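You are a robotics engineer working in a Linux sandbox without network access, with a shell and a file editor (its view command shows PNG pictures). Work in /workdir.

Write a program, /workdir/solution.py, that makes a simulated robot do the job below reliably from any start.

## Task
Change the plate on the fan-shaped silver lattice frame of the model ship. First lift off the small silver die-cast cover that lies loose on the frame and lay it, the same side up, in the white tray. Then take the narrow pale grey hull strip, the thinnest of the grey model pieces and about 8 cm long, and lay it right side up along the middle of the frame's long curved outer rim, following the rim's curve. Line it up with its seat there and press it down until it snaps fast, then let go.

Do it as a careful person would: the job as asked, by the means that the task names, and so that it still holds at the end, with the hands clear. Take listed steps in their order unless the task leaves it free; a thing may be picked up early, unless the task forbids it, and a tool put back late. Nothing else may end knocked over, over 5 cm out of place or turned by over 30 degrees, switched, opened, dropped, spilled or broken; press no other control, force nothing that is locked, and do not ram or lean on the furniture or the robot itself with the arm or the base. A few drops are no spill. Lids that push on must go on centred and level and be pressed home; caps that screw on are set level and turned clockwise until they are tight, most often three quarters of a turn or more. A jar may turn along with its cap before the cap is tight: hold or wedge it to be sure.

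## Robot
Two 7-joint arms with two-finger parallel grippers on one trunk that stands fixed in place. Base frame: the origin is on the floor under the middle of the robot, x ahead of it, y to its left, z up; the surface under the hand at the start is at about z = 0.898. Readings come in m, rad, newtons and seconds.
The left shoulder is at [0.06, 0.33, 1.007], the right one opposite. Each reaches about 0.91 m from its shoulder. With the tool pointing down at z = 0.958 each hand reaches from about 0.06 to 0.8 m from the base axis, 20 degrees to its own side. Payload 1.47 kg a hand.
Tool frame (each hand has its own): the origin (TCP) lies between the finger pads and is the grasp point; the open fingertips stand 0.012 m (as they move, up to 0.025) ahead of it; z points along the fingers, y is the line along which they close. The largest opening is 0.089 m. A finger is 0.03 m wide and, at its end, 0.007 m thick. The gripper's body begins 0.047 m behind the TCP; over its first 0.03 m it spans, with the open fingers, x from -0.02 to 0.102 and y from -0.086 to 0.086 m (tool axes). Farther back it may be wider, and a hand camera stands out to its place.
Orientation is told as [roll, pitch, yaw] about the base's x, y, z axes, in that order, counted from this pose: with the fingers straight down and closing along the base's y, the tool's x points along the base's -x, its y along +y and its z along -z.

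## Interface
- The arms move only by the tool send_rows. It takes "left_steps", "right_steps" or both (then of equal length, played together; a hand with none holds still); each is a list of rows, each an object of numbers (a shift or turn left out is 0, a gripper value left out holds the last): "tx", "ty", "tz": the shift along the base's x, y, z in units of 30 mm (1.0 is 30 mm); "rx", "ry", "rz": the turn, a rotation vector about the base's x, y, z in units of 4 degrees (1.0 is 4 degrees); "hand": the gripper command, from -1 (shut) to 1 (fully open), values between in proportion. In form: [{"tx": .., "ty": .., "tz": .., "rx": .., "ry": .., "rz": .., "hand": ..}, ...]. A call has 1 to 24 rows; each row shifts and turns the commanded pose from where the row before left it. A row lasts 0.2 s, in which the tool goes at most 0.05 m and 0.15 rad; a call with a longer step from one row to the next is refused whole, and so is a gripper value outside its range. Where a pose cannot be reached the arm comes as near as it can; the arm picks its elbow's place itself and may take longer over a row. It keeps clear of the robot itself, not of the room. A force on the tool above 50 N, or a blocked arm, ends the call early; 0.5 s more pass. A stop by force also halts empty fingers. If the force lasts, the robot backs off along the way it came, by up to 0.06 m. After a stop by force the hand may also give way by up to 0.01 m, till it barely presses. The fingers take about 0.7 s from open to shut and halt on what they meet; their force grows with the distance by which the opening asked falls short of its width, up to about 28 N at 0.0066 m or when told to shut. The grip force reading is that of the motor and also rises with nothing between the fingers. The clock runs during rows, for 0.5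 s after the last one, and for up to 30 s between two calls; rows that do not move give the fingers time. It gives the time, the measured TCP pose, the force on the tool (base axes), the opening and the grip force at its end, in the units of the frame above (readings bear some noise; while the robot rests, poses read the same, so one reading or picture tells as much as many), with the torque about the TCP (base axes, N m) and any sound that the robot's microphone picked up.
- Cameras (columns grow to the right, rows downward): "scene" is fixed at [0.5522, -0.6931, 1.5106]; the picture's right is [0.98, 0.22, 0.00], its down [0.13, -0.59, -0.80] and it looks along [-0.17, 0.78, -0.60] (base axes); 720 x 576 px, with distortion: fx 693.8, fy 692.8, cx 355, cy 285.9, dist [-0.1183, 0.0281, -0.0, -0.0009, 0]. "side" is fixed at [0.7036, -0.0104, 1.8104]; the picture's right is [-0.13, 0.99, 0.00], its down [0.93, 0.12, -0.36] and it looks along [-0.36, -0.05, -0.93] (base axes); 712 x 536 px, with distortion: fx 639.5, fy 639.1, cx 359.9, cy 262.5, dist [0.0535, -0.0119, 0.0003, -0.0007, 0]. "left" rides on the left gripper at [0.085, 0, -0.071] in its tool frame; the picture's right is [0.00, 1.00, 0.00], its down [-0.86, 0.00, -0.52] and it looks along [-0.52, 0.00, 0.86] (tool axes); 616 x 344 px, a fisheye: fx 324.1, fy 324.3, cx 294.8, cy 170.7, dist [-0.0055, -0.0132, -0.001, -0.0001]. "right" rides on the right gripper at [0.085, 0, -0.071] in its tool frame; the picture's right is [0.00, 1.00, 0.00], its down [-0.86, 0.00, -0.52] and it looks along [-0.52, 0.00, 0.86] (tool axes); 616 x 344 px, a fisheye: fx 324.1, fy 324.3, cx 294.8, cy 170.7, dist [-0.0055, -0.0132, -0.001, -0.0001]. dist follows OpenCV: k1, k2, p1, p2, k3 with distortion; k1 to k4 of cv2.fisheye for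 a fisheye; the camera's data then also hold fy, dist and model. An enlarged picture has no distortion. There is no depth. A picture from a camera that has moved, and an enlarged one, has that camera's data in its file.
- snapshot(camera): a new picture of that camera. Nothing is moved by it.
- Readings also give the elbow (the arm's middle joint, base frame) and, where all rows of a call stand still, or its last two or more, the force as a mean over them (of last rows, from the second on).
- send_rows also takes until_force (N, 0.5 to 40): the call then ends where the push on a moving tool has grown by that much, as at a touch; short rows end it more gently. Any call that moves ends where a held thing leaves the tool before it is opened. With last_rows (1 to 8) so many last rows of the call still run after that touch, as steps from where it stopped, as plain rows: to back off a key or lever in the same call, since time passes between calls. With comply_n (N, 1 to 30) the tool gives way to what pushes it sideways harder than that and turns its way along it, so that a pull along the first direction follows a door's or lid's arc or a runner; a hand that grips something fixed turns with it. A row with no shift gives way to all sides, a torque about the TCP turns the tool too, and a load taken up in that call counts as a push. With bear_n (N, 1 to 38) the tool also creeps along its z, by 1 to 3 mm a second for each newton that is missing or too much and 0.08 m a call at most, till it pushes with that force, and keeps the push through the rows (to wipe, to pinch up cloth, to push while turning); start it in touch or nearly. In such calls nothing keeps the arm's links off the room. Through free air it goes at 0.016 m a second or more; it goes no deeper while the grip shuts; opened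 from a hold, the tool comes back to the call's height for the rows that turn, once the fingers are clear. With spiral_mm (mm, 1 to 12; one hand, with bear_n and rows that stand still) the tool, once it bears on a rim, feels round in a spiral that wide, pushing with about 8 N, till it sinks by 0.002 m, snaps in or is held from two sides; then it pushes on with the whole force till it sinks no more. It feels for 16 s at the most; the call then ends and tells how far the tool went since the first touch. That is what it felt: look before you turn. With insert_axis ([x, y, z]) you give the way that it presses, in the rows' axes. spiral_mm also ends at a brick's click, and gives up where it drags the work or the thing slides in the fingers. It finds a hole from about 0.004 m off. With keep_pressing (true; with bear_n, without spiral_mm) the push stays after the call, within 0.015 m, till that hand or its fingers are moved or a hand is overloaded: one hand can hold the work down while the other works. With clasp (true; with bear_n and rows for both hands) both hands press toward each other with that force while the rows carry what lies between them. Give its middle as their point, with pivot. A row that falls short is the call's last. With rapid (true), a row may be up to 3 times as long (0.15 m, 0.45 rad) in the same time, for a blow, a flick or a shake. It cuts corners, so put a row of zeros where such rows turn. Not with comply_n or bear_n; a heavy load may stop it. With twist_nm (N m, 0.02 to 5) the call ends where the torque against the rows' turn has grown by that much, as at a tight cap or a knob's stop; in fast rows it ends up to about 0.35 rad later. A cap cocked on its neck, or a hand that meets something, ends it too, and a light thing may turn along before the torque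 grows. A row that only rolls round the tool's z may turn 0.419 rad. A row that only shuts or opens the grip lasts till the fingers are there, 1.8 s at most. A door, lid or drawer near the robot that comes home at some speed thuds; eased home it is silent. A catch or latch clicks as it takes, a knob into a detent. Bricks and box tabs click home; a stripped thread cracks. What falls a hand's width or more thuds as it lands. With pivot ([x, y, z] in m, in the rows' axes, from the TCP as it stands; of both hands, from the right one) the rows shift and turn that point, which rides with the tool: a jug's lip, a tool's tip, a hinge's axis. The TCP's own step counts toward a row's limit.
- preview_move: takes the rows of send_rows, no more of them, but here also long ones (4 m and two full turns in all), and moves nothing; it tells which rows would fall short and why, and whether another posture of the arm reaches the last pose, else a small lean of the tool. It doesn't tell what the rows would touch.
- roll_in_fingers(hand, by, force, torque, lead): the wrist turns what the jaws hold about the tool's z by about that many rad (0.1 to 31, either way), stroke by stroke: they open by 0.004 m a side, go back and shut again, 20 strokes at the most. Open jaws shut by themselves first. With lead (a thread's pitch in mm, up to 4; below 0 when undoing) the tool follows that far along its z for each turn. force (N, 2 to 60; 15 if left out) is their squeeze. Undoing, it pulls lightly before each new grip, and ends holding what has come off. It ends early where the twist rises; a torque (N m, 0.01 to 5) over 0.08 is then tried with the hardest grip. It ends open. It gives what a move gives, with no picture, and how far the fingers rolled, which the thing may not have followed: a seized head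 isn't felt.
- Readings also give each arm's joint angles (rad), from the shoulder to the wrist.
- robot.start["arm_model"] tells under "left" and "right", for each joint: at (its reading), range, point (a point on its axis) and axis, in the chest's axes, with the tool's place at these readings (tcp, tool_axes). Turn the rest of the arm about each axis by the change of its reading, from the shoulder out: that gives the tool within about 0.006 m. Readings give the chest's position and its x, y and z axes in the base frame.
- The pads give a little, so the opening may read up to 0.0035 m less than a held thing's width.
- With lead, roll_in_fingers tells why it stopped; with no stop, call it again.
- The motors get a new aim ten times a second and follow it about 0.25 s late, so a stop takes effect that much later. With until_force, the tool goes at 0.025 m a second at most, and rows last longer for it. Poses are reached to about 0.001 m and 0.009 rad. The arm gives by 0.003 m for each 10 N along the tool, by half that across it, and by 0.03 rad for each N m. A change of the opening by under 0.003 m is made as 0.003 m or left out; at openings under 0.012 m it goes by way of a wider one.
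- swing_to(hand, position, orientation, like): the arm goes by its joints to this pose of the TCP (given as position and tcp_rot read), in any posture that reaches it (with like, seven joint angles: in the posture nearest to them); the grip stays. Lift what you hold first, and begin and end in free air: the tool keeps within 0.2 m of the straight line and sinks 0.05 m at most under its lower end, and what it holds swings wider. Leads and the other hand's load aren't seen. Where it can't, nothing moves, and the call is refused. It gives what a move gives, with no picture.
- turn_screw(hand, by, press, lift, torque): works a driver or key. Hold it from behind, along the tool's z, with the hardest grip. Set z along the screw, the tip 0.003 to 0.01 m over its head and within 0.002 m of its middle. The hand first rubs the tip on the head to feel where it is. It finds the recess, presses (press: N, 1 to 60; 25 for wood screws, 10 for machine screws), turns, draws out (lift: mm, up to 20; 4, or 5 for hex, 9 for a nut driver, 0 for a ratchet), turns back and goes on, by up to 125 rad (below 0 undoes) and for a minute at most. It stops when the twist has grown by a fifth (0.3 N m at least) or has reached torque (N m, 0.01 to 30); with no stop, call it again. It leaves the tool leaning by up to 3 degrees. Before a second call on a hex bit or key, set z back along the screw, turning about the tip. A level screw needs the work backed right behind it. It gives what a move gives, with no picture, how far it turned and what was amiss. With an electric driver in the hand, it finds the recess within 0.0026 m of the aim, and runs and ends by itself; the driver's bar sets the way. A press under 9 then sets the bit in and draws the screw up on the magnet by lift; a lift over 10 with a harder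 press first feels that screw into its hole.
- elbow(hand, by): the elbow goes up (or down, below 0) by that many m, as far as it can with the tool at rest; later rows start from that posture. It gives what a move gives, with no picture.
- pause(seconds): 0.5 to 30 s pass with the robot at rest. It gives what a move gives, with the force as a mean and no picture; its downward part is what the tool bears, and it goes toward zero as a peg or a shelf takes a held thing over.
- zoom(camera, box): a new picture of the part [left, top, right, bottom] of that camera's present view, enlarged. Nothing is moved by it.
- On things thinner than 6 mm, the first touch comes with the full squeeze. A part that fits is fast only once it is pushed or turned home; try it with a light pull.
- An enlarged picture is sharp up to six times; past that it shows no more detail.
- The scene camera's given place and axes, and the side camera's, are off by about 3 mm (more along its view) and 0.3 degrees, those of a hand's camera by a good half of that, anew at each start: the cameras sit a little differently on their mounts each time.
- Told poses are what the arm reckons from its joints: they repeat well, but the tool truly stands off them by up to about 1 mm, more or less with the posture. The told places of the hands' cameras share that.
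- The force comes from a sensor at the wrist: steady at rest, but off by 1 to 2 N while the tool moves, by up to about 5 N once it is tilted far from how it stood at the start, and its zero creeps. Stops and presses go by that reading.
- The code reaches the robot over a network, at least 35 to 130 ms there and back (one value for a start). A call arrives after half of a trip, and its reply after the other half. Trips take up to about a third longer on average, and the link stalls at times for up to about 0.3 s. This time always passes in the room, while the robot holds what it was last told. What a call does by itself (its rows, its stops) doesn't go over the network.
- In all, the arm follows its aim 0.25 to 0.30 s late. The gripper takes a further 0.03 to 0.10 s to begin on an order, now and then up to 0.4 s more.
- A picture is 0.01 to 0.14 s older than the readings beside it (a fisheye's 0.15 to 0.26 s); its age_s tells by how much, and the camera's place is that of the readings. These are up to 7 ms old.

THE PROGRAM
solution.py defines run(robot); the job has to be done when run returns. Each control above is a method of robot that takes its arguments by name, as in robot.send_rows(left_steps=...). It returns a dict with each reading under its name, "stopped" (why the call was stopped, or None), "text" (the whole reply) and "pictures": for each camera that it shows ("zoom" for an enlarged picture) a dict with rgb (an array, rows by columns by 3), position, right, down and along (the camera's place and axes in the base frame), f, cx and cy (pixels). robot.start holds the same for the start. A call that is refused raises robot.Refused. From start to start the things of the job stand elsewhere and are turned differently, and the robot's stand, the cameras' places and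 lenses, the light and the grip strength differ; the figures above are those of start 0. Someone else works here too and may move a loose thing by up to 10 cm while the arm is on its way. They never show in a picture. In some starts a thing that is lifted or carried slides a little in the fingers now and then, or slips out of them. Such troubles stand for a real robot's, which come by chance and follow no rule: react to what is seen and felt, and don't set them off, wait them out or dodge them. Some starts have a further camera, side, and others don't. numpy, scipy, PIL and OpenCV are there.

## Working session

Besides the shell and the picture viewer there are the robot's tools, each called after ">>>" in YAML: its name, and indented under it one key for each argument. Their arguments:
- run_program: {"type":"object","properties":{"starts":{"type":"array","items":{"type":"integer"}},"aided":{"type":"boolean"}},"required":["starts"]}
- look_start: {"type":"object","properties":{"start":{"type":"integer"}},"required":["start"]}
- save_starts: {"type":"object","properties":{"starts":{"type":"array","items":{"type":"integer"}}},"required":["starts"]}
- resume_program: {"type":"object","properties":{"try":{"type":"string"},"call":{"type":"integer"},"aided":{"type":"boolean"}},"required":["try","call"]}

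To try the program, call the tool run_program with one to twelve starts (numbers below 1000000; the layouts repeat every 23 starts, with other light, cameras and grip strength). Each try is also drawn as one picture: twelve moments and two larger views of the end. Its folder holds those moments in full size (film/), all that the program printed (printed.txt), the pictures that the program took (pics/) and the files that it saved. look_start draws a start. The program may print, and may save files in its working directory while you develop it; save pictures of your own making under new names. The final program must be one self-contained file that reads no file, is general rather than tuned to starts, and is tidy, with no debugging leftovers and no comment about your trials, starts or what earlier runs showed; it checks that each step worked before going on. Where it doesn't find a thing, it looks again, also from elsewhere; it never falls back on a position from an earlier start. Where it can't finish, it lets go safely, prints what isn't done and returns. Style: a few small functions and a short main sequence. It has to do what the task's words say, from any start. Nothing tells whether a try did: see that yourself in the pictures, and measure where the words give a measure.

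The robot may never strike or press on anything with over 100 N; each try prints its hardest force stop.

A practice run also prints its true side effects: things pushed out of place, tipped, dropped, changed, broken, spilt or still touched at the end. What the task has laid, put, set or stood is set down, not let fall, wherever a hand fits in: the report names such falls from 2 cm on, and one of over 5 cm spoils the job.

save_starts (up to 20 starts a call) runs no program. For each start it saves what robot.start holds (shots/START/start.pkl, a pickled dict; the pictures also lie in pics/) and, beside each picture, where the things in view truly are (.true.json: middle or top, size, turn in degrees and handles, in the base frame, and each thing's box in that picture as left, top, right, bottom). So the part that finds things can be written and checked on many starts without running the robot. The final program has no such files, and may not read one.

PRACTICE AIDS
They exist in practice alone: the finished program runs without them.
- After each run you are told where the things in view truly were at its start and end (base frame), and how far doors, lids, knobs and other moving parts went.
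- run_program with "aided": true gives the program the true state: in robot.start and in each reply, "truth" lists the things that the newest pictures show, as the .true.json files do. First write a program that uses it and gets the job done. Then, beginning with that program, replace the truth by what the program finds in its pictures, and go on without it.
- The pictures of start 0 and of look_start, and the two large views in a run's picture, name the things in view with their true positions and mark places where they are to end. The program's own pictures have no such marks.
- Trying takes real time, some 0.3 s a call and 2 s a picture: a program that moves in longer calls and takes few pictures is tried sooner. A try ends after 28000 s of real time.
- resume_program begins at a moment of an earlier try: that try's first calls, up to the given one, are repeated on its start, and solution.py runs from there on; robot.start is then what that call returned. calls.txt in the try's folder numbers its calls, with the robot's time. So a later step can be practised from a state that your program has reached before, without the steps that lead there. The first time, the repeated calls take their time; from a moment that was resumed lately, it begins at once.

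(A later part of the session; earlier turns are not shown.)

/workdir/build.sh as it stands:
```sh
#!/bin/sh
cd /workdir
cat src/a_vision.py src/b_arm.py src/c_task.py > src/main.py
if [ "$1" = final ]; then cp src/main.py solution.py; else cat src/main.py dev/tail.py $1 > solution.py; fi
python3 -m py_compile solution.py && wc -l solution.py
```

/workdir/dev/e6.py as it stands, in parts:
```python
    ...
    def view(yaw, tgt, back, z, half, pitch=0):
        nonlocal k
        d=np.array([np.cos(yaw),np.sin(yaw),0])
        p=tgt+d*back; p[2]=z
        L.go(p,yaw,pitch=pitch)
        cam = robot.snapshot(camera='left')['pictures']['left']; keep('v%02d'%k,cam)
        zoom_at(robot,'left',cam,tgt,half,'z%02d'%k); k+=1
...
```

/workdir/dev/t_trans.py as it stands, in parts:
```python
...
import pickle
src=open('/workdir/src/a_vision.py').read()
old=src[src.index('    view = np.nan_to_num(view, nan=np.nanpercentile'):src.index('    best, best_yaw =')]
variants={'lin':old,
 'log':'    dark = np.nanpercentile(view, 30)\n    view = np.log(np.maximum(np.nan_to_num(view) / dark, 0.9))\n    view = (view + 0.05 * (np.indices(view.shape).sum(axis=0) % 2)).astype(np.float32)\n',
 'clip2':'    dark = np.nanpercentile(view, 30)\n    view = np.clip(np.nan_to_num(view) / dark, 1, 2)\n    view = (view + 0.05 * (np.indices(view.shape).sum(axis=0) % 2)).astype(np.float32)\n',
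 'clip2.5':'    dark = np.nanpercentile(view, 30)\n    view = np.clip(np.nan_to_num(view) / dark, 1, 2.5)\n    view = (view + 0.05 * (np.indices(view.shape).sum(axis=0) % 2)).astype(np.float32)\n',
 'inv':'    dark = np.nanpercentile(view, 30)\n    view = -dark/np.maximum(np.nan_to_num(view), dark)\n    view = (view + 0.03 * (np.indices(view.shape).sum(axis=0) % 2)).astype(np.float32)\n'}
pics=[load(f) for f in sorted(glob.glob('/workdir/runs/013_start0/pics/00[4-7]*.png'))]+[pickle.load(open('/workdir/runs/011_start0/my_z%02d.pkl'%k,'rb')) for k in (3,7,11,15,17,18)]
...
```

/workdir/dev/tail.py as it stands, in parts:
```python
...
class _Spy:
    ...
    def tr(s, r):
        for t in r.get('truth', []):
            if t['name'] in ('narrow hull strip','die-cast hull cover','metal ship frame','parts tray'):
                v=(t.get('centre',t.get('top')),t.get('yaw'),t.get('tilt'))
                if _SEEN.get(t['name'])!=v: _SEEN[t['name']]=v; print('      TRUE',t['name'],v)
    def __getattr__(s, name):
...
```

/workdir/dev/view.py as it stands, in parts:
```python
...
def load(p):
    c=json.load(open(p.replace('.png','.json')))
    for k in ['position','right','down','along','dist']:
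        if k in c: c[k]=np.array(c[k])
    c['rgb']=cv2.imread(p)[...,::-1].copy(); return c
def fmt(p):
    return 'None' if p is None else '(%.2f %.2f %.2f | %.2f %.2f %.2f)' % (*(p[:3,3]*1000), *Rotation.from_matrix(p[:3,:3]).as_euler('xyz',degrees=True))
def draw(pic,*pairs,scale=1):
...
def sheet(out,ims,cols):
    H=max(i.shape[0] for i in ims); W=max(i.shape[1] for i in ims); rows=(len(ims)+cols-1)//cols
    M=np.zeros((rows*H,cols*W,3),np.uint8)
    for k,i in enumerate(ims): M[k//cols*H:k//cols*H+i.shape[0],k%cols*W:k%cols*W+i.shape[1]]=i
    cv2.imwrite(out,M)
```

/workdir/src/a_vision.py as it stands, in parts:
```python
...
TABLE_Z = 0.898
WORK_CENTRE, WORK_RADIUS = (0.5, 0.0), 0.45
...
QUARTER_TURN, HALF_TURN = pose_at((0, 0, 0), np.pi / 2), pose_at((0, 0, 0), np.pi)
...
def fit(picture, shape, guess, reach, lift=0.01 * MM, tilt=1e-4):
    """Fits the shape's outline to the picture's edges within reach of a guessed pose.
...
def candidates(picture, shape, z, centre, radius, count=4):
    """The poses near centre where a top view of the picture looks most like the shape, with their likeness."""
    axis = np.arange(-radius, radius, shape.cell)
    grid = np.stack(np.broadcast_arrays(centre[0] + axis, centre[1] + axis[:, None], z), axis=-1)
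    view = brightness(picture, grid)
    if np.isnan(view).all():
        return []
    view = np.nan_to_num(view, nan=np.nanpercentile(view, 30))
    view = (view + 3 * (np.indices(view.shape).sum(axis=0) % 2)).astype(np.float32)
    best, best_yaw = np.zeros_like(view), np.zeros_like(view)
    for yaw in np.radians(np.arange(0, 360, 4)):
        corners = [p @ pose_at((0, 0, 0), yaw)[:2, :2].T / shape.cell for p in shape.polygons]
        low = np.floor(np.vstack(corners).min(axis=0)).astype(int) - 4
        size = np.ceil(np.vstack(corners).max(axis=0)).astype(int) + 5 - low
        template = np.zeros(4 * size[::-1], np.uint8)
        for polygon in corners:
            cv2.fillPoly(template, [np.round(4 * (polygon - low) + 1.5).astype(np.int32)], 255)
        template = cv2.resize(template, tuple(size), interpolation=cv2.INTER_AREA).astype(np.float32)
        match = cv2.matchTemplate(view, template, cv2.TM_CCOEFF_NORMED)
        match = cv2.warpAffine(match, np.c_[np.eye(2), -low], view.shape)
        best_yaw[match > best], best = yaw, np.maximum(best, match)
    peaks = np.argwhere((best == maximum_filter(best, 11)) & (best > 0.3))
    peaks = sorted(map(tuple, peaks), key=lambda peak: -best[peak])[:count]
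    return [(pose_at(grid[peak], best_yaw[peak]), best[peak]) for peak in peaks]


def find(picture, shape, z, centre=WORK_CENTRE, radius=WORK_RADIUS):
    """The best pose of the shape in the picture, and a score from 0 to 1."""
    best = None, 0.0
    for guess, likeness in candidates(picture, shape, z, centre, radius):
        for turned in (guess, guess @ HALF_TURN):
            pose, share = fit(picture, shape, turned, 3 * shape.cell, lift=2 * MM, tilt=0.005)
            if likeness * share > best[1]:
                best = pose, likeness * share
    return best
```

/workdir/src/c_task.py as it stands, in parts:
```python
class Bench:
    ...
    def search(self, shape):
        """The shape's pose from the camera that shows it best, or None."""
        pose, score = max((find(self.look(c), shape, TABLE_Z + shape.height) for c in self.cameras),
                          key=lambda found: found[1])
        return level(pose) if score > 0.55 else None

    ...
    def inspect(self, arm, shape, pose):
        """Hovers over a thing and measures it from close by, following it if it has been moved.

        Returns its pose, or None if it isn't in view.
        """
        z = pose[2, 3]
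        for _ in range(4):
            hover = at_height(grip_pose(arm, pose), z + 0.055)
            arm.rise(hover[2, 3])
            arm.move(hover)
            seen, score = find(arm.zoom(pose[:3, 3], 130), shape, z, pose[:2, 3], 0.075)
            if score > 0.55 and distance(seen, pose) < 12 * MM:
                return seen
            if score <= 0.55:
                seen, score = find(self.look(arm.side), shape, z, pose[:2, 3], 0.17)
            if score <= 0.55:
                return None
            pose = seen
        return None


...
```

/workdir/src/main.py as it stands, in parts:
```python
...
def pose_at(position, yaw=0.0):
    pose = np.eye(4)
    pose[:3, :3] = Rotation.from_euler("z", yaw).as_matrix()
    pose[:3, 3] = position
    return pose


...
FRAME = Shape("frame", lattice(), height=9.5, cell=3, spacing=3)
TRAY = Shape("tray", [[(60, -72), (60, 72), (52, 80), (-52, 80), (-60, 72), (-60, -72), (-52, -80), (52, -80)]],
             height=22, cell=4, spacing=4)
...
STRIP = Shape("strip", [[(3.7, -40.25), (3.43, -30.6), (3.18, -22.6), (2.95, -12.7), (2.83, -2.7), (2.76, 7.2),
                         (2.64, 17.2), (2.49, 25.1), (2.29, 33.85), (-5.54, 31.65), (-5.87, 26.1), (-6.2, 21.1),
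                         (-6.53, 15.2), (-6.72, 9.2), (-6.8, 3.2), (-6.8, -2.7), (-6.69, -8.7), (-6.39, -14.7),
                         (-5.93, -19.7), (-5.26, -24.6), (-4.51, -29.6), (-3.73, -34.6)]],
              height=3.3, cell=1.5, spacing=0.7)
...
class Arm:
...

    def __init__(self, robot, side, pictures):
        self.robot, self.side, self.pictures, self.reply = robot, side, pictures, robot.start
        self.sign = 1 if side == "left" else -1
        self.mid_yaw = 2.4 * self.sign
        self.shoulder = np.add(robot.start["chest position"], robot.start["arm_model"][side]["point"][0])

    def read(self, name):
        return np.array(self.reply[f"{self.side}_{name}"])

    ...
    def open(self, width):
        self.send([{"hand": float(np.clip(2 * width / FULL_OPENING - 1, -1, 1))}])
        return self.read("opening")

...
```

```bash
cd /workdir && cat > dev/t_search.py <<'E'
import sys,pickle,json,glob,time
src=open('/workdir/src/a_vision.py').read()
old=src[src.index('    view = np.nan_to_num(view, nan=np.nanpercentile'):src.index('    best, best_yaw =')] if len(sys.argv)>2 else None
if old and sys.argv[2]=='clip': src=src.replace(old,'    dark = np.nanpercentile(view, 30)\n    view = np.clip(np.nan_to_num(view) / dark, 1, 2.5)\n    view = (view + 0.05 * (np.indices(view.shape).sum(axis=0) % 2)).astype(np.float32)\n')
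exec(src); cv2.setNumThreads(1)
NAMES={'frame':('metal ship frame',(0.0875,0)),'tray':('parts tray',(0,0)),'cover':('die-cast hull cover',(0,0)),'strip':('narrow hull strip',(0.0015,0.0027))}
for shape in [globals()[a] for a in sys.argv[1].split(',')]:
  print(shape.name,'scene right left side (true/false)')
  for n in range(12):
    s=pickle.load(open(f'/workdir/shots/{n}/start.pkl','rb')); T={}
    for f in glob.glob(f'/workdir/shots/{n}/pics/*.true.json'):
        j=json.load(open(f))
        for t in (j if isinstance(j,list) else j.get('things',j)): T[t['name']]=t
    nm,off=NAMES[shape.name]; true=np.array(T[nm].get('centre',T[nm].get('top'))[:2])+off; out=[]
    for cn,pic in s['pictures'].items():
        tr=fa=0
        for p,l in candidates(pic,shape,TABLE_Z+shape.height,WORK_CENTRE,WORK_RADIUS):
          for pp in (p,p@HALF_TURN):
            q,sh=fit(pic,shape,pp,3*shape.cell,lift=2e-3,tilt=0.005); sc=sh*l**0.5
            if np.hypot(*(q[:2,3]-true))<0.02: tr=max(tr,sc)
            else: fa=max(fa,sc)
        out.append('%.2f/%.2f'%(tr,fa))
    print('  ',n,'  '.join(out))
E
(python3 dev/t_search.py FRAME,TRAY,COVER,STRIP lin > /tmp/a.txt & python3 dev/t_search.py FRAME,TRAY,COVER,STRIP clip > /tmp/b.txt; wait); paste /tmp/a.txt /tmp/b.txt
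```

```text
frame scene right left side (true/false)	frame scene right left side (true/false)
   0 0.76/0.52  0.76/0.49  0.78/0.53  0.82/0.54	   0 0.78/0.52  0.76/0.48  0.76/0.52  0.82/0.53
   1 0.75/0.49  0.70/0.45  0.80/0.63  0.84/0.56	   1 0.76/0.49  0.70/0.45  0.81/0.64  0.84/0.55
   2 0.72/0.48  0.80/0.52  0.77/0.59  0.82/0.56	   2 0.73/0.49  0.81/0.52  0.75/0.59  0.83/0.56
   3 0.80/0.53  0.77/0.49  0.80/0.53  0.83/0.57	   3 0.82/0.53  0.78/0.48  0.81/0.53  0.84/0.56
   4 0.74/0.49  0.78/0.50  0.78/0.52  0.82/0.54	   4 0.75/0.51  0.78/0.50  0.80/0.52  0.84/0.54
   5 0.77/0.50  0.79/0.51  0.79/0.53  0.83/0.56	   5 0.79/0.51  0.79/0.50  0.80/0.52  0.84/0.55
   6 0.77/0.53  0.73/0.47  0.75/0.48  0.00/0.31	   6 0.79/0.53  0.74/0.46  0.75/0.47  0.40/0.39
   7 0.78/0.55  0.65/0.44  0.68/0.55  0.84/0.53	   7 0.77/0.53  0.62/0.42  0.65/0.53  0.85/0.54
   8 0.76/0.52  0.81/0.54  0.79/0.50  0.82/0.56	   8 0.78/0.53  0.81/0.54  0.79/0.51  0.82/0.55
   9 0.79/0.56  0.75/0.48  0.76/0.50  0.82/0.55	   9 0.81/0.56  0.75/0.47  0.75/0.48  0.82/0.54
   10 0.80/0.55  0.77/0.50  0.74/0.48  0.79/0.57	   10 0.81/0.56  0.77/0.49  0.73/0.46  0.79/0.55
   11 0.80/0.54  0.79/0.49  0.76/0.64  0.81/0.56	   11 0.81/0.54  0.79/0.49  0.76/0.64  0.83/0.55
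tray scene right left side (true/false)	tray scene right left side (true/false)
   0 0.88/0.12  0.57/0.31  0.00/0.38  0.90/0.26	   0 0.87/0.10  0.54/0.43  0.00/0.36  0.90/0.27
   1 0.86/0.36  0.00/0.43  0.00/0.38  0.91/0.20	   1 0.83/0.36  0.00/0.42  0.00/0.22  0.89/0.21
   2 0.87/0.44  0.00/0.30  0.00/0.31  0.92/0.20	   2 0.85/0.34  0.00/0.29  0.00/0.29  0.91/0.24
   3 0.89/0.21  0.69/0.27  0.00/0.48  0.91/0.24	   3 0.88/0.23  0.62/0.25  0.00/0.46  0.89/0.20
   4 0.86/0.30  0.00/0.43  0.88/0.32  0.90/0.33	   4 0.87/0.07  0.00/0.40  0.78/0.33  0.88/0.35
   5 0.88/0.33  0.00/0.73  0.00/0.30  0.92/0.21	   5 0.88/0.33  0.00/0.48  0.00/0.33  0.91/0.19
   6 0.88/0.23  0.74/0.25  0.00/0.29  0.94/0.35	   6 0.86/0.24  0.67/0.33  0.00/0.29  0.94/0.35
   7 0.89/0.23  0.00/0.30  0.00/0.40  0.94/0.27	   7 0.86/0.32  0.00/0.30  0.00/0.27  0.93/0.29
   8 0.87/0.31  0.87/0.09  0.00/0.54  0.93/0.24	   8 0.88/0.22  0.82/0.10  0.00/0.53  0.93/0.24
   9 0.89/0.35  0.72/0.28  0.00/0.30  0.90/0.24	   9 0.87/0.35  0.65/0.39  0.00/0.30  0.87/0.18
   10 0.90/0.15  0.42/0.19  0.00/0.36  0.91/0.23	   10 0.90/0.07  0.00/0.31  0.00/0.35  0.88/0.23
   11 0.90/0.30  0.00/0.37  0.00/0.38  0.90/0.22	   11 0.88/0.20  0.00/0.37  0.00/0.35  0.86/0.26
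cover scene right left side (true/false)	cover scene right left side (true/false)
   0 0.64/0.44  0.85/0.39  0.90/0.46  0.50/0.46	   0 0.66/0.43  0.85/0.60  0.87/0.37  0.51/0.46
   1 0.86/0.44  0.81/0.56  0.83/0.50  0.60/0.45	   1 0.86/0.45  0.80/0.35  0.82/0.50  0.58/0.45
   2 0.82/0.51  0.83/0.54  0.86/0.51  0.80/0.65	   2 0.83/0.50  0.84/0.52  0.85/0.53  0.80/0.67
   3 0.63/0.45  0.87/0.51  0.90/0.64  0.80/0.61	   3 0.62/0.45  0.86/0.51  0.89/0.62  0.78/0.62
   4 0.76/0.47  0.86/0.54  0.89/0.58  0.63/0.43	   4 0.78/0.45  0.88/0.52  0.90/0.58  0.64/0.51
   5 0.77/0.41  0.84/0.50  0.90/0.47  0.86/0.60	   5 0.75/0.40  0.83/0.52  0.89/0.47  0.82/0.61
   6 0.43/0.52  0.90/0.59  0.87/0.48  0.86/0.65	   6 0.42/0.52  0.89/0.53  0.86/0.54  0.88/0.64
   7 0.56/0.57  0.82/0.52  0.81/0.52  0.85/0.53	   7 0.00/0.67  0.80/0.48  0.77/0.49  0.83/0.53
   8 0.82/0.45  0.92/0.56  0.93/0.60  0.56/0.60	   8 0.82/0.51  0.89/0.54  0.89/0.42  0.53/0.61
   9 0.88/0.46  0.87/0.52  0.87/0.63  0.57/0.65	   9 0.87/0.47  0.85/0.56  0.85/0.64  0.55/0.67
   10 0.79/0.51  0.86/0.56  0.86/0.49  0.58/0.48	   10 0.81/0.52  0.87/0.56  0.85/0.49  0.57/0.47
   11 0.88/0.45  0.70/0.59  0.79/0.68  0.66/0.46	   11 0.88/0.44  0.70/0.52  0.78/0.68  0.65/0.43
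strip scene right left side (true/false)	strip scene right left side (true/false)
   0 0.97/0.64  0.99/0.54  0.99/0.67  0.99/0.60	   0 0.96/0.65  0.97/0.55  0.95/0.68  0.97/0.58
   1 0.97/0.59  0.87/0.61  0.95/0.65  0.96/0.61	   1 0.98/0.60  0.86/0.64  0.95/0.66  0.98/0.58
   2 0.96/0.65  0.98/0.51  0.97/0.60  0.86/0.50	   2 0.97/0.70  0.98/0.51  0.96/0.59  0.87/0.62
   3 0.97/0.55  0.82/0.61  0.94/0.74  0.97/0.60	   3 0.97/0.55  0.82/0.60  0.95/0.75  0.98/0.67
   4 0.98/0.42  0.99/0.49  0.97/0.66  0.98/0.56	   4 0.98/0.42  0.98/0.49  0.94/0.67  0.98/0.60
   5 0.97/0.54  0.97/0.55  0.97/0.68  0.97/0.64	   5 0.98/0.64  0.96/0.55  0.96/0.69  0.97/0.67
   6 0.96/0.55  0.98/0.59  0.93/0.74  0.97/0.55	   6 0.96/0.48  0.95/0.61  0.91/0.75  0.97/0.54
   7 0.98/0.63  0.98/0.37  0.99/0.55  0.98/0.48	   7 0.98/0.65  0.96/0.41  0.95/0.59  0.98/0.59
   8 0.97/0.87  0.99/0.54  0.97/0.66  0.98/0.72	   8 0.98/0.88  0.97/0.54  0.94/0.67  0.98/0.76
   9 0.97/0.83  0.95/0.66  0.96/0.59  0.96/0.56	   9 0.98/0.72  0.95/0.65  0.95/0.60  0.97/0.59
   10 0.97/0.55  0.97/0.45  0.94/0.64  0.97/0.59	   10 0.97/0.55  0.98/0.59  0.94/0.65  0.98/0.62
   11 0.98/0.71  0.95/0.61  0.98/0.55  0.97/0.47	   11 0.99/0.71  0.95/0.62  0.98/0.56  0.98/0.58
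```

```bash
cd /workdir && python3 - <<'E'
p='/workdir/src/a_vision.py'; s=open(p).read()
s=s.replace('''            if likeness * share > best[1]:
                best = pose, likeness * share''','''            if share * likeness ** 0.5 > best[1]:
                best = pose, share * likeness ** 0.5''')
open(p,'w').write(s)
p='/workdir/src/c_task.py'; s=open(p).read()
s=s.replace("if score > 0.55 else None","if score > 0.65 else None").replace("score > 0.55 and","score > 0.45 and").replace("score <= 0.55","score <= 0.45")
open(p,'w').write(s)
p='/workdir/dev/tail.py'; s=open(p).read()
s=s.replace("""v=(t.get('centre',t.get('top')),t.get('yaw'),t.get('tilt'))""","""v=(t.get('centre',t.get('top')),t.get('yaw'),t.get('tilt'))
                if t['name']=='parts tray': v=(v[0][:2],v[1])""")
open(p,'w').write(s)
E
./build.sh
```

```text
533 solution.py
```

>>> run_program:
  starts: [0]
  aided: true

```text
start 0: the program ran to its end; ended at 88 s after 49 calls; force stops 0; side effects: none; picture: runs/014_start0/film.png
truly, at the start (base frame, m): die-cast hull cover middle [0.451, -0.101, 0.912], turned -90.0 degrees; parts tray top [0.62, -0.05, 0.903], turned -90.0 degrees; metal ship frame middle [0.42, -0.1, 0.903], turned -90.0 degrees; narrow hull strip middle [0.349, 0.148, 0.899], turned -90.0 degrees; port frame screw middle [0.339, -0.056, 0.913], turned to -0.0 degrees (shut 0.0, open 3240.0); starboard frame screw middle [0.339, -0.144, 0.913], turned to -0.0 degrees (shut 0.0, open 3240.0); tweezers middle [0.596, 0.08, 0.905], turned -21.0 degrees; tweezers leg middle [0.591, 0.088, 0.905], turned to -0.0 degrees (shut 0.0, open 5.0); phone middle [0.595, 0.243, 0.906], turned -96.0 degrees; remote number 9 key middle [0.651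, 0.16, 0.917], slid to -0.0 (shut 0.0, open 0.001); remote number 8 key middle [0.654, 0.17, 0.917], slid to -0.0 (shut 0.0, open 0.001); strip of black tape middle [0.549, -0.211, 0.9], turned -90.0 degrees; remote number 6 key middle [0.661, 0.157, 0.917], slid to -0.0 (shut 0.0, open 0.001); remote number 7 key middle [0.657, 0.181, 0.917], slid to -0.0 (shut 0.0, open 0.001); measuring cup middle [0.664, 0.11, 0.916], turned -90.0 degrees; remote number 5 key middle [0.664, 0.167, 0.917], slid to -0.0 (shut 0.0, open 0.001)
truly, at the end (base frame, m): die-cast hull cover middle [0.619, -0.056, 0.909], turned -92.0 degrees; parts tray top [0.62, -0.05, 0.903], turned -90.0 degrees; metal ship frame middle [0.425, -0.101, 0.903], turned -89.0 degrees; cable clip middle [0.557, 0.355, 0.906], turned -62.0 degrees; pipette middle [0.543, 0.458, 0.905], turned 8.0 degrees; starboard frame screw middle [0.346, -0.147, 0.913], turned to 0.0 degrees (shut 0.0, open 3240.0); model holder stand middle [0.56, -0.492, 0.93], turned -90.0 degrees; mixing cup middle [0.581, 0.44, 0.92], turned -50.0 degrees; work light key middle [0.573, 0.493, 0.936], slid to -0.0 (shut 0.0, open 0.001); white charging plug middle [0.527, 0.519, 0.9], turned 180.0 degrees; lamp remote key middle [0.613, 0.393, 0.922], slid to -0.0 (shut 0.0, open 0.001); computer mouse middle [0.611, -0.337, 0.918], turned -78.0 degrees; strip of black tape middle [0.549, -0.211, 0.9], turned -90.0 degrees; window insert middle [0.599, -0.402, 0.901], turned -19.0 degrees; lamp remote middle [0.614, 0.389, 0.91], turned -99.0 degrees; pink sanding stick middle [0.601, -0.435, 0.902], turned -28.0 degrees
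truly, parts that move: port frame screw turns from 0 (shut) to 3240 (open) degrees: -0 at the start, -0 to -0 on the way, 0 at the end; starboard frame screw turns from 0 (shut) to 3240 (open) degrees: -0 at the start, -0 to -0 on the way, 0 at the end; tweezers leg turns from 0 (shut) to 5 (open) degrees: -0 at the start, -0 to -0 on the way, -0 at the end; remote number 9 key slides from 0 (shut) to 1 (open) mm: -0 at the start, -0 to -0 on the way, -0 at the end; remote number 8 key slides from 0 (shut) to 1 (open) mm: -0 at the start, -0 to -0 on the way, -0 at the end; remote number 6 key slides from 0 (shut) to 1 (open) mm: -0 at the start, -0 to -0 on the way, -0 at the end; remote number 7 key slides from 0 (shut) to 1 (open) mm: -0 at the start, -0 to -0 on the way, -0 at the end; remote number 5 key slides from 0 (shut) to 1 (open) mm: -0 at the start, -0 to -0 on the way, -0 at the end
0, 0.0, -89.1] F=[0.7, 0.5, 0.1] op=9.5 g=19  
      TRUE narrow hull strip ([0.51, -0.102, 0.912], -90.0, 1)
 35  56.6 R send<move n=1  p=[510.5, -98.5, 934.8] rot=[-0.1, 0.0, -89.1] F=[-0.4, 0.1, 0.2] op=9.5 g=18  
      TRUE narrow hull strip ([0.511, -0.102, 0.912], -90.0, 1)
 36  57.5 R send<move n=1  p=[510.5, -98.4, 934.9] rot=[0.0, 0.0, -89.1] F=[-0.5, 0.0, 0.2] op=9.5 g=18  
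 37  59.4 R send<touch_down n=8 {'until_force': 2.5} p=[509.8, -98.1, 932.0] rot=[0.0, 0.0, -89.1] F=[-0.2, -0.5, -2.0] op=9.5 g=18 STOP row 6 (right hand): the force on the tool changed by as much as was asked; the  {'heard': 'snap'}
      TRUE metal ship frame ([0.424, -0.1, 0.903], -90.0, 0)
      TRUE narrow hull strip ([0.51, -0.101, 0.909], -90.0, 1)
 38  61.0 R send<touch_down n=5 {'until_force': 2.5} p=[509.9, -97.7, 932.0] rot=[0.0, 0.0, -89.1] F=[-0.7, -0.2, -0.1] op=9.5 g=18 STOP row 5 (right hand): the force on the tool changed by as much as was asked; the  
      TRUE narrow hull strip ([0.51, -0.101, 0.909], -90.0, 0)
 39  62.7 R send<seat_strip n=5 {'bear_n': 14} p=[510.4, -97.4, 931.7] rot=[0.2, 0.2, -89.1] F=[-6.2, -2.8, 14.4] op=9.5 g=18  
      TRUE metal ship frame ([0.425, -0.099, 0.903], -90.0, 0)
      TRUE narrow hull strip ([0.511, -0.101, 0.909], -90.0, 0)
 40  79.6 R send<seat_strip n=2 {'bear_n': 14, 'spiral_mm': 2} p=[510.4, -98.1, 931.7] rot=[0.8, 0.1, -89.7] F=[-1.9, -4.3, 11.1] op=9.5 g=18  {'the right tool went since the first touch': [0.0, -0.0008, -0.0002], 'heard': 'pop'}
      TRUE metal ship frame ([0.425, -0.101, 0.903], -89.0, 0)
      TRUE narrow hull strip ([0.511, -0.102, 0.909], -90.0, 1)
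 41 snapshot {'camera': 'right'}
      TRUE narrow hull strip ([0.511, -0.102, 0.908], -90.0, 1)
 42 zoom {'camera': 'right', 'box': [169, 161, 429, 291]}
 43  81.4 R send<open n=1  p=[510.3, -98.1, 931.9] rot=[0.7, 0.0, -89.6] F=[-0.1, -0.2, 0.8] op=18.0 g=0  {'heard': 'snap'}
      TRUE narrow hull strip ([0.511, -0.102, 0.908], -91.0, 0)
 44  82.5 R send<move n=2  p=[508.5, -96.5, 935.0] rot=[0.7, 0.0, -88.6] F=[-0.1, -0.2, 0.0] op=18.0 g=0  
 45  83.8 R send<open n=1  p=[508.6, -96.7, 935.1] rot=[0.7, 0.0, -88.6] F=[0.0, -0.2, 0.2] op=43.9 g=0  
 46 snapshot {'camera': 'right'}
 47 zoom {'camera': 'right', 'box': [172, 157, 432, 287]}
 48  85.3 R send<move n=3  p=[508.1, -96.6, 1017.0] rot=[0.7, 0.0, -88.6] F=[-0.2, 0.1, -0.3] op=43.9 g=0  
 49  88.3 R send<move n=12  p=[360.7, -359.9, 1148.5] rot=[0.1, 0.0, 0.1] F=[0.0, 0.1, 0.0] op=43.9 g=0
```

```bash
cd /workdir && cat runs/014_start0/printed.txt | cut -c1-230
```

```text
      TRUE die-cast hull cover ([0.451, -0.101, 0.912], -90.0, 0)
      TRUE parts tray ([0.62, -0.05], -90.0)
      TRUE metal ship frame ([0.42, -0.1, 0.903], -90.0, 0)
      TRUE narrow hull strip ([0.349, 0.148, 0.899], -90.0, 0)
      find cover (451.3 -99.4 916.9 | -0.05 -0.02 0.05) 0.64
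      find cover (451.3 -97.9 917.2 | -0.00 -0.01 0.23) 0.85
      find cover (450.4 -102.6 917.9 | -0.08 0.04 0.14) 0.90
      find cover (448.9 -99.5 917.5 | 0.00 0.02 0.65) 0.50
      find tray (619.8 -51.0 921.5 | 0.04 -0.08 -0.08) 0.88
      find tray (621.4 -50.1 916.4 | -0.09 0.10 -0.59) 0.57
      find tray (711.6 247.7 920.3 | -0.01 -0.02 114.74) 0.36
      find tray (619.0 -49.4 921.6 | -0.01 0.03 0.06) 0.90
  1   5.1 L send<move n=7  p=[359.4, 360.2, 1147.6] rot=[-0.2, 0.0, 0.0] F=[0.0, -0.4, 0.2] op=88.7 g=0  
  2   6.3 R send<open n=1  p=[361.0, -152.1, 1181.5] rot=[0.0, 0.0, 0.0] F=[0.1, 0.2, 0.2] op=44.5 g=0  
  3   9.6 R send<move n=13  p=[450.9, -102.4, 973.7] rot=[-0.2, -0.3, -90.0] F=[-0.2, 0.3, -0.1] op=44.5 g=0  
  4 zoom {'camera': 'right', 'box': [160, 119, 420, 249]}
      find cover (452.2 -95.1 919.4 | 0.03 0.00 -0.11) 0.55
  5  11.0 R send<move n=1  p=[452.3, -94.8, 950.5] rot=[0.2, 0.3, -89.8] F=[0.3, 0.1, 0.6] op=44.5 g=0  
  6  16.0 R send<touch_down n=21 {'until_force': 2.5} p=[452.2, -95.2, 930.2] rot=[0.2, 0.3, -89.8] F=[0.0, -0.1, 0.5] op=44.5 g=0 STOP row 21 (right hand): the force on the tool changed by as much as was asked; the 
  7  16.9 R send<touch_down n=1 {'until_force': 2.5} p=[452.3, -95.2, 930.1] rot=[0.2, 0.4, -89.8] F=[0.7, 0.0, 2.3] op=44.5 g=0  
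  8  18.2 R send<open n=1  p=[452.0, -94.6, 931.8] rot=[0.0, 0.4, -89.7] F=[-1.7, 0.4, 5.6] op=24.8 g=28  
      TRUE die-cast hull cover ([0.452, -0.101, 0.912], -91.0, 0)
      TRUE metal ship frame ([0.425, -0.1, 0.903], -90.0, 0)
  9  19.6 R send<move n=4  p=[451.5, -95.1, 948.5] rot=[0.0, 0.3, -89.8] F=[-0.1, -0.1, -0.8] op=24.8 g=28  
      TRUE die-cast hull cover ([0.452, -0.101, 0.929], -91.0, 0)
 10  22.1 R send<move n=9  p=[619.7, -49.2, 949.0] rot=[0.2, 0.3, -90.3] F=[0.1, -0.2, -0.4] op=24.8 g=28  
      TRUE die-cast hull cover ([0.62, -0.055, 0.929], -91.0, 0)
 11 snapshot {'camera': 'right'}
      TRUE die-cast hull cover ([0.619, -0.055, 0.929], -91.0, 0)
      fit tray (619.0 -49.4 921.6 | 0.00 0.00 0.06) -> (617.7 -50.7 921.6 | -0.00 -0.00 -0.04) 0.51
 12  27.6 R send<touch_down n=24 {'until_force': 2.5} p=[620.0, -48.9, 929.2] rot=[0.2, 0.3, -90.3] F=[-0.6, -0.2, 0.6] op=24.8 g=28 STOP row 23 (right hand): the force on the tool changed by as much as was asked; the 
      TRUE die-cast hull cover ([0.62, -0.055, 0.91], -91.0, 0)
 13  28.9 R send<touch_down n=11 {'until_force': 2.5} p=[619.1, -49.2, 929.1] rot=[0.2, 0.3, -90.3] F=[-0.3, -0.4, 0.4] op=24.8 g=28 STOP row 3 (right hand): the force on the tool changed by as much as was asked; the  
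      TRUE die-cast hull cover ([0.619, -0.056, 0.91], -91.0, 0)
 14  29.9 R send<open n=1  p=[619.1, -49.2, 929.1] rot=[0.2, 0.2, -90.3] F=[-0.1, -0.2, -0.1] op=35.6 g=0  
      TRUE die-cast hull cover ([0.619, -0.056, 0.909], -92.0, 0)
 15  31.4 R send<move n=4  p=[619.4, -49.8, 987.5] rot=[0.2, 0.3, -90.3] F=[0.0, 0.2, -0.1] op=35.6 g=0  
 16 snapshot {'camera': 'right'}
 17 snapshot {'camera': 'scene'}
      find strip (352.4 149.8 901.9 | 0.10 0.02 -0.06) 0.97
      find strip (366.1 -175.0 901.3 | 0.00 -0.00 -121.29) 0.61
 18 snapshot {'camera': 'left'}
      find strip (348.2 150.3 903.3 | -0.08 -0.03 0.11) 0.98
 19 snapshot {'camera': 'side'}
      find strip (349.8 151.6 901.5 | 0.01 0.01 0.04) 0.99
      find frame (515.6 -100.2 907.6 | 0.21 -0.11 -0.02) 0.87
      find frame (517.3 -100.0 901.1 | -0.12 -0.04 -0.03) 0.56
      find frame (512.9 -100.1 909.4 | -0.12 -0.06 0.08) 0.62
      find frame (514.8 -98.7 909.3 | -0.07 0.10 0.12) 0.26
 20  38.0 R send<open n=1  p=[619.4, -49.7, 987.4] rot=[0.2, 0.2, -90.3] F=[-0.2, 0.2, 0.1] op=23.6 g=0  
 21  40.5 R send<move n=9  p=[349.8, 151.3, 957.2] rot=[0.1, -0.3, -89.9] F=[0.2, 0.1, 0.0] op=23.6 g=0  
 22 zoom {'camera': 'right', 'box': [160, 118, 420, 248]}
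      find strip (352.5 150.7 896.2 | 0.15 -0.01 -0.04) 0.93
 23  41.6 R send<move n=1  p=[350.3, 151.2, 926.8] rot=[-0.1, 0.3, -89.9] F=[-0.2, 0.0, 0.4] op=23.6 g=0  
 24  43.5 R send<touch_down n=18 {'until_force': 2.5} p=[350.2, 151.6, 922.5] rot=[-0.1, 0.2, -89.8] F=[-0.1, -0.3, 0.6] op=23.6 g=0 STOP row 6 (right hand): the force on the tool changed by as much as was asked; the  
 25  44.9 R send<touch_down n=14 {'until_force': 2.5} p=[350.2, 151.6, 922.5] rot=[-0.1, 0.2, -89.8] F=[-0.4, -0.4, 0.8] op=23.6 g=0 STOP row 4 (right hand): the force on the tool changed by as much as was asked; the  
 26  45.7 R send<pick_strip n=1  p=[350.3, 151.7, 922.5] rot=[0.0, 0.3, -89.8] F=[-0.3, 0.0, 1.8] op=23.6 g=0  
 27  47.2 R send<open n=1  p=[350.3, 151.6, 922.3] rot=[0.0, 0.2, -89.8] F=[-0.1, 0.0, 0.5] op=9.5 g=18  
      TRUE narrow hull strip ([0.351, 0.148, 0.899], -91.0, 1)
 28  48.8 R send<move n=5  p=[350.1, 151.7, 941.2] rot=[0.0, 0.2, -89.8] F=[-0.3, 0.0, 0.1] op=9.5 g=18  
      TRUE narrow hull strip ([0.35, 0.148, 0.918], -91.0, 1)
 29  52.6 R send<move n=15  p=[483.8, -98.3, 941.1] rot=[0.0, -0.1, -90.0] F=[-0.2, -0.1, 0.2] op=9.5 g=18  
      TRUE narrow hull strip ([0.484, -0.102, 0.918], -91.0, 1)
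 30 snapshot {'camera': 'right'}
      TRUE narrow hull strip ([0.484, -0.101, 0.918], -91.0, 1)
      fit frame (515.6 -100.2 907.6 | 0.00 0.00 -0.02) -> (517.0 -101.0 901.7 | -0.37 -0.03 -0.21) 0.63
 31 zoom {'camera': 'right', 'box': [165, 162, 425, 292]}
      fit frame (517.0 -101.0 901.7 | -0.37 -0.03 -0.21) -> (516.8 -100.7 901.6 | -0.32 -0.04 -0.22) 0.40
      fit strip (486.0 -99.3 915.0 | -0.13 -0.01 -0.21) -> (487.6 -98.8 914.9 | -0.14 -0.01 -1.14) 0.68
 32  54.0 R send<move n=2  p=[510.5, -97.7, 936.3] rot=[-0.1, 0.0, -89.1] F=[0.0, -0.1, 0.4] op=9.5 g=18  
      TRUE narrow hull strip ([0.511, -0.101, 0.913], -90.0, 1)
 33  54.9 R send<move n=1  p=[510.0, -97.6, 936.2] rot=[0.0, 0.0, -89.1] F=[0.0, -0.1, 0.1] op=9.5 g=18  
      TRUE narrow hull strip ([0.51, -0.101, 0.913], -90.0, 1)
 34  55.7 R send<move n=1  p=[509.4, -98.5, 935.0] rot=[0.0, 0.0, -89.1] F=[0.7, 0.5, 0.1] op=9.5 g=19  
      TRUE narrow hull strip ([0.51, -0.102, 0.912], -90.0, 1)
 35  56.6 R send<move n=1  p=[510.5, -98.5, 934.8] rot=[-0.1, 0.0, -89.1] F=[-0.4, 0.1, 0.2] op=9.5 g=18  
      TRUE narrow hull strip ([0.511, -0.102, 0.912], -90.0, 1)
 36  57.5 R send<move n=1  p=[510.5, -98.4, 934.9] rot=[0.0, 0.0, -89.1] F=[-0.5, 0.0, 0.2] op=9.5 g=18  
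 37  59.4 R send<touch_down n=8 {'until_force': 2.5} p=[509.8, -98.1, 932.0] rot=[0.0, 0.0, -89.1] F=[-0.2, -0.5, -2.0] op=9.5 g=18 STOP row 6 (right hand): the force on the tool changed by as much as was asked; the  {'heard': 'sn
      TRUE metal ship frame ([0.424, -0.1, 0.903], -90.0, 0)
      TRUE narrow hull strip ([0.51, -0.101, 0.909], -90.0, 1)
 38  61.0 R send<touch_down n=5 {'until_force': 2.5} p=[509.9, -97.7, 932.0] rot=[0.0, 0.0, -89.1] F=[-0.7, -0.2, -0.1] op=9.5 g=18 STOP row 5 (right hand): the force on the tool changed by as much as was asked; the  
      TRUE narrow hull strip ([0.51, -0.101, 0.909], -90.0, 0)
 39  62.7 R send<seat_strip n=5 {'bear_n': 14} p=[510.4, -97.4, 931.7] rot=[0.2, 0.2, -89.1] F=[-6.2, -2.8, 14.4] op=9.5 g=18  
      TRUE metal ship frame ([0.425, -0.099, 0.903], -90.0, 0)
      TRUE narrow hull strip ([0.511, -0.101, 0.909], -90.0, 0)
 40  79.6 R send<seat_strip n=2 {'bear_n': 14, 'spiral_mm': 2} p=[510.4, -98.1, 931.7] rot=[0.8, 0.1, -89.7] F=[-1.9, -4.3, 11.1] op=9.5 g=18  {'the right tool went since the first touch': [0.0, -0.0008, -0.0002], 'heard': 'pop'}
      TRUE metal ship frame ([0.425, -0.101, 0.903], -89.0, 0)
      TRUE narrow hull strip ([0.511, -0.102, 0.909], -90.0, 1)
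 41 snapshot {'camera': 'right'}
      TRUE narrow hull strip ([0.511, -0.102, 0.908], -90.0, 1)
 42 zoom {'camera': 'right', 'box': [169, 161, 429, 291]}
 43  81.4 R send<open n=1  p=[510.3, -98.1, 931.9] rot=[0.7, 0.0, -89.6] F=[-0.1, -0.2, 0.8] op=18.0 g=0  {'heard': 'snap'}
      TRUE narrow hull strip ([0.511, -0.102, 0.908], -91.0, 0)
 44  82.5 R send<move n=2  p=[508.5, -96.5, 935.0] rot=[0.7, 0.0, -88.6] F=[-0.1, -0.2, 0.0] op=18.0 g=0  
 45  83.8 R send<open n=1  p=[508.6, -96.7, 935.1] rot=[0.7, 0.0, -88.6] F=[0.0, -0.2, 0.2] op=43.9 g=0  
 46 snapshot {'camera': 'right'}
 47 zoom {'camera': 'right', 'box': [172, 157, 432, 287]}
 48  85.3 R send<move n=3  p=[508.1, -96.6, 1017.0] rot=[0.7, 0.0, -88.6] F=[-0.2, 0.1, -0.3] op=43.9 g=0  
 49  88.3 R send<move n=12  p=[360.7, -359.9, 1148.5] rot=[0.1, 0.0, 0.1] F=[0.0, 0.1, 0.0] op=43.9 g=0  
```

```bash
cd /workdir && ls runs/014_start0/pics | grep png | tr '\n' ' '; python3 - <<'E'
exec(open('/workdir/dev/view.py').read())
d='/workdir/runs/014_start0/pics/'
ims=[]
w=load(d+'031_right.png'); z=load(d+'032_zoom.png')
f=pose_at((0.5156,-0.1002,0.9076))
for i in range(3):
    f,s=fit(w,FRAME,f,0.012 if i==0 else 0.003,lift=0.01,tilt=0.02); print(fmt(f),s)
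ims.append(draw(w,(FRAME,f),scale=2))
g=f
for i in range(3):
    g,s=fit(z,FRAME,g,0.003,lift=0.01,tilt=0.02); print(fmt(g),s)
st,s=fit(z,STRIP,pose_at((0.486,-0.0993,0.915)),0.005,lift=0.002,tilt=0.003); print(fmt(st),s)
ims.append(draw(z,(FRAME,g),(STRIP,st)))
w0=load(d+'000_right.png'); f=pose_at((0.508,-0.1,0.9076))
for i in range(3):
    f,s=fit(w0,FRAME,f,0.012 if i==0 else 0.003,lift=0.01,tilt=0.02); print(fmt(f),s)
ims.append(draw(w0,(FRAME,f),scale=2))
ims.append(draw(load(d+'012_right.png'),(TRAY,pose_at((0.6177,-0.0507,0.9216)))))
sheet('/workdir/m0.png',ims,2)
E
```

```text
000_left.png 000_right.png 000_scene.png 000_side.png 005_zoom.png 015_right.png 021_right.png 022_scene.png 023_left.png 024_side.png 028_zoom.png 038_right.png 039_zoom.png 052_right.png 053_zoom.png 057_right.png 058_zoom.png Traceback (most recent call last):
  File "<stdin>", line 4, in <module>
  File "<string>", line 4, in load
FileNotFoundError: [Errno 2] No such file or directory: '/workdir/runs/014_start0/pics/031_right.json'
```

View /workdir/m0.png

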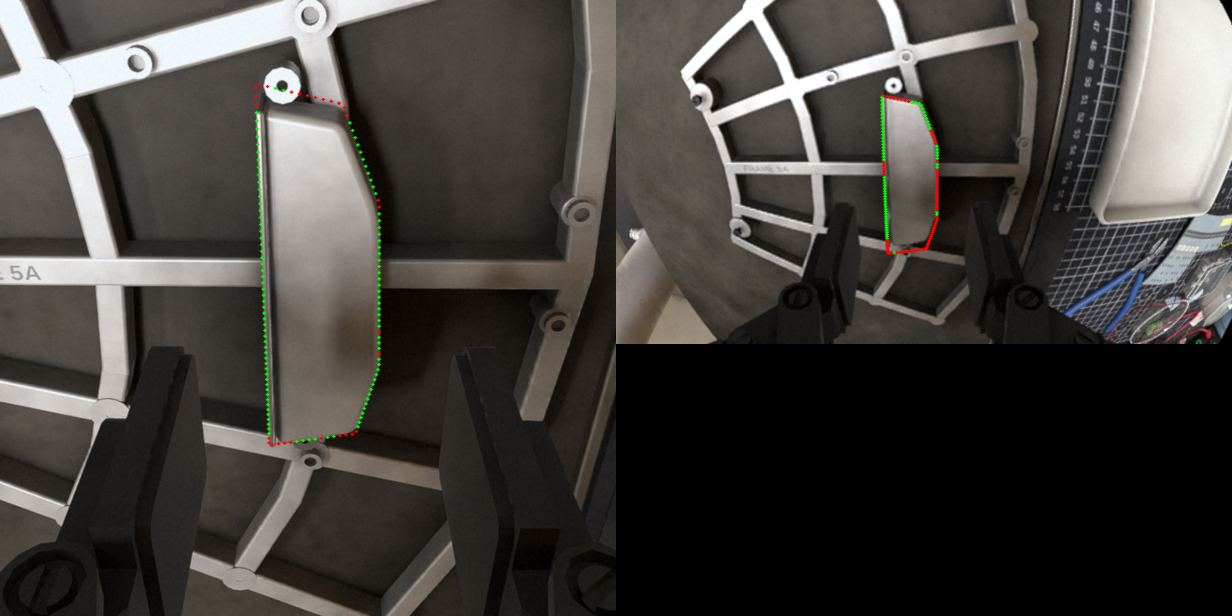

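```bash
cd /workdir && python3 - <<'E'
exec(open('/workdir/dev/view.py').read())
d='/workdir/runs/014_start0/pics/'
ims=[]
w=load(d+'038_right.png'); z=load(d+'039_zoom.png')
f=pose_at((0.5156,-0.1002,0.9076))
for i in range(3):
    f,s=fit(w,FRAME,f,0.012 if i==0 else 0.003,lift=0.01,tilt=0.02); print(fmt(f),s)
ims.append(draw(w,(FRAME,f),scale=2))
g=f
for i in range(3):
    g,s=fit(z,FRAME,g,0.003,lift=0.01,tilt=0.02); print(fmt(g),s)
st,s=fit(z,STRIP,pose_at((0.486,-0.0993,0.915)),0.005,lift=0.002,tilt=0.003); print(fmt(st),s)
ims.append(draw(z,(FRAME,g),(STRIP,st)))
w0=load(d+'000_right.png'); f=pose_at((0.508,-0.1,0.9076))
for i in range(3):
    f,s=fit(w0,FRAME,f,0.012 if i==0 else 0.003,lift=0.01,tilt=0.02); print(fmt(f),s)
ims.append(draw(load(d+'015_right.png'),(TRAY,pose_at((0.6177,-0.0507,0.9216))),scale=2))
ims.append(draw(load(d+'021_right.png')))
sheet('/workdir/m0.png',ims,2)
im=cv2.imread('/workdir/m0.png'); cv2.imwrite('/workdir/m0.png',im[:,:1232+616])
E
```

```text
(516.99 -100.98 901.63 | -0.39 -0.03 -0.20) 0.621870882740448
(516.99 -100.97 901.64 | -0.39 -0.03 -0.20) 0.6258234519104084
(516.99 -100.97 901.64 | -0.39 -0.03 -0.20) 0.6258234519104084
(516.90 -100.45 901.67 | -0.08 0.12 -0.08) 0.39514348785871967
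(516.90 -100.44 901.66 | -0.08 0.13 -0.08) 0.3973509933774834
(516.90 -100.44 901.66 | -0.08 0.13 -0.08) 0.3973509933774834
(487.64 -98.72 915.08 | -0.01 -0.01 -1.14) 0.68
(512.37 -97.69 902.37 | 0.09 0.06 -0.09) 0.8763796909492274
(512.37 -97.69 902.35 | 0.10 0.07 -0.09) 0.8763796909492274
(512.37 -97.69 902.35 | 0.10 0.07 -0.09) 0.8763796909492274
```

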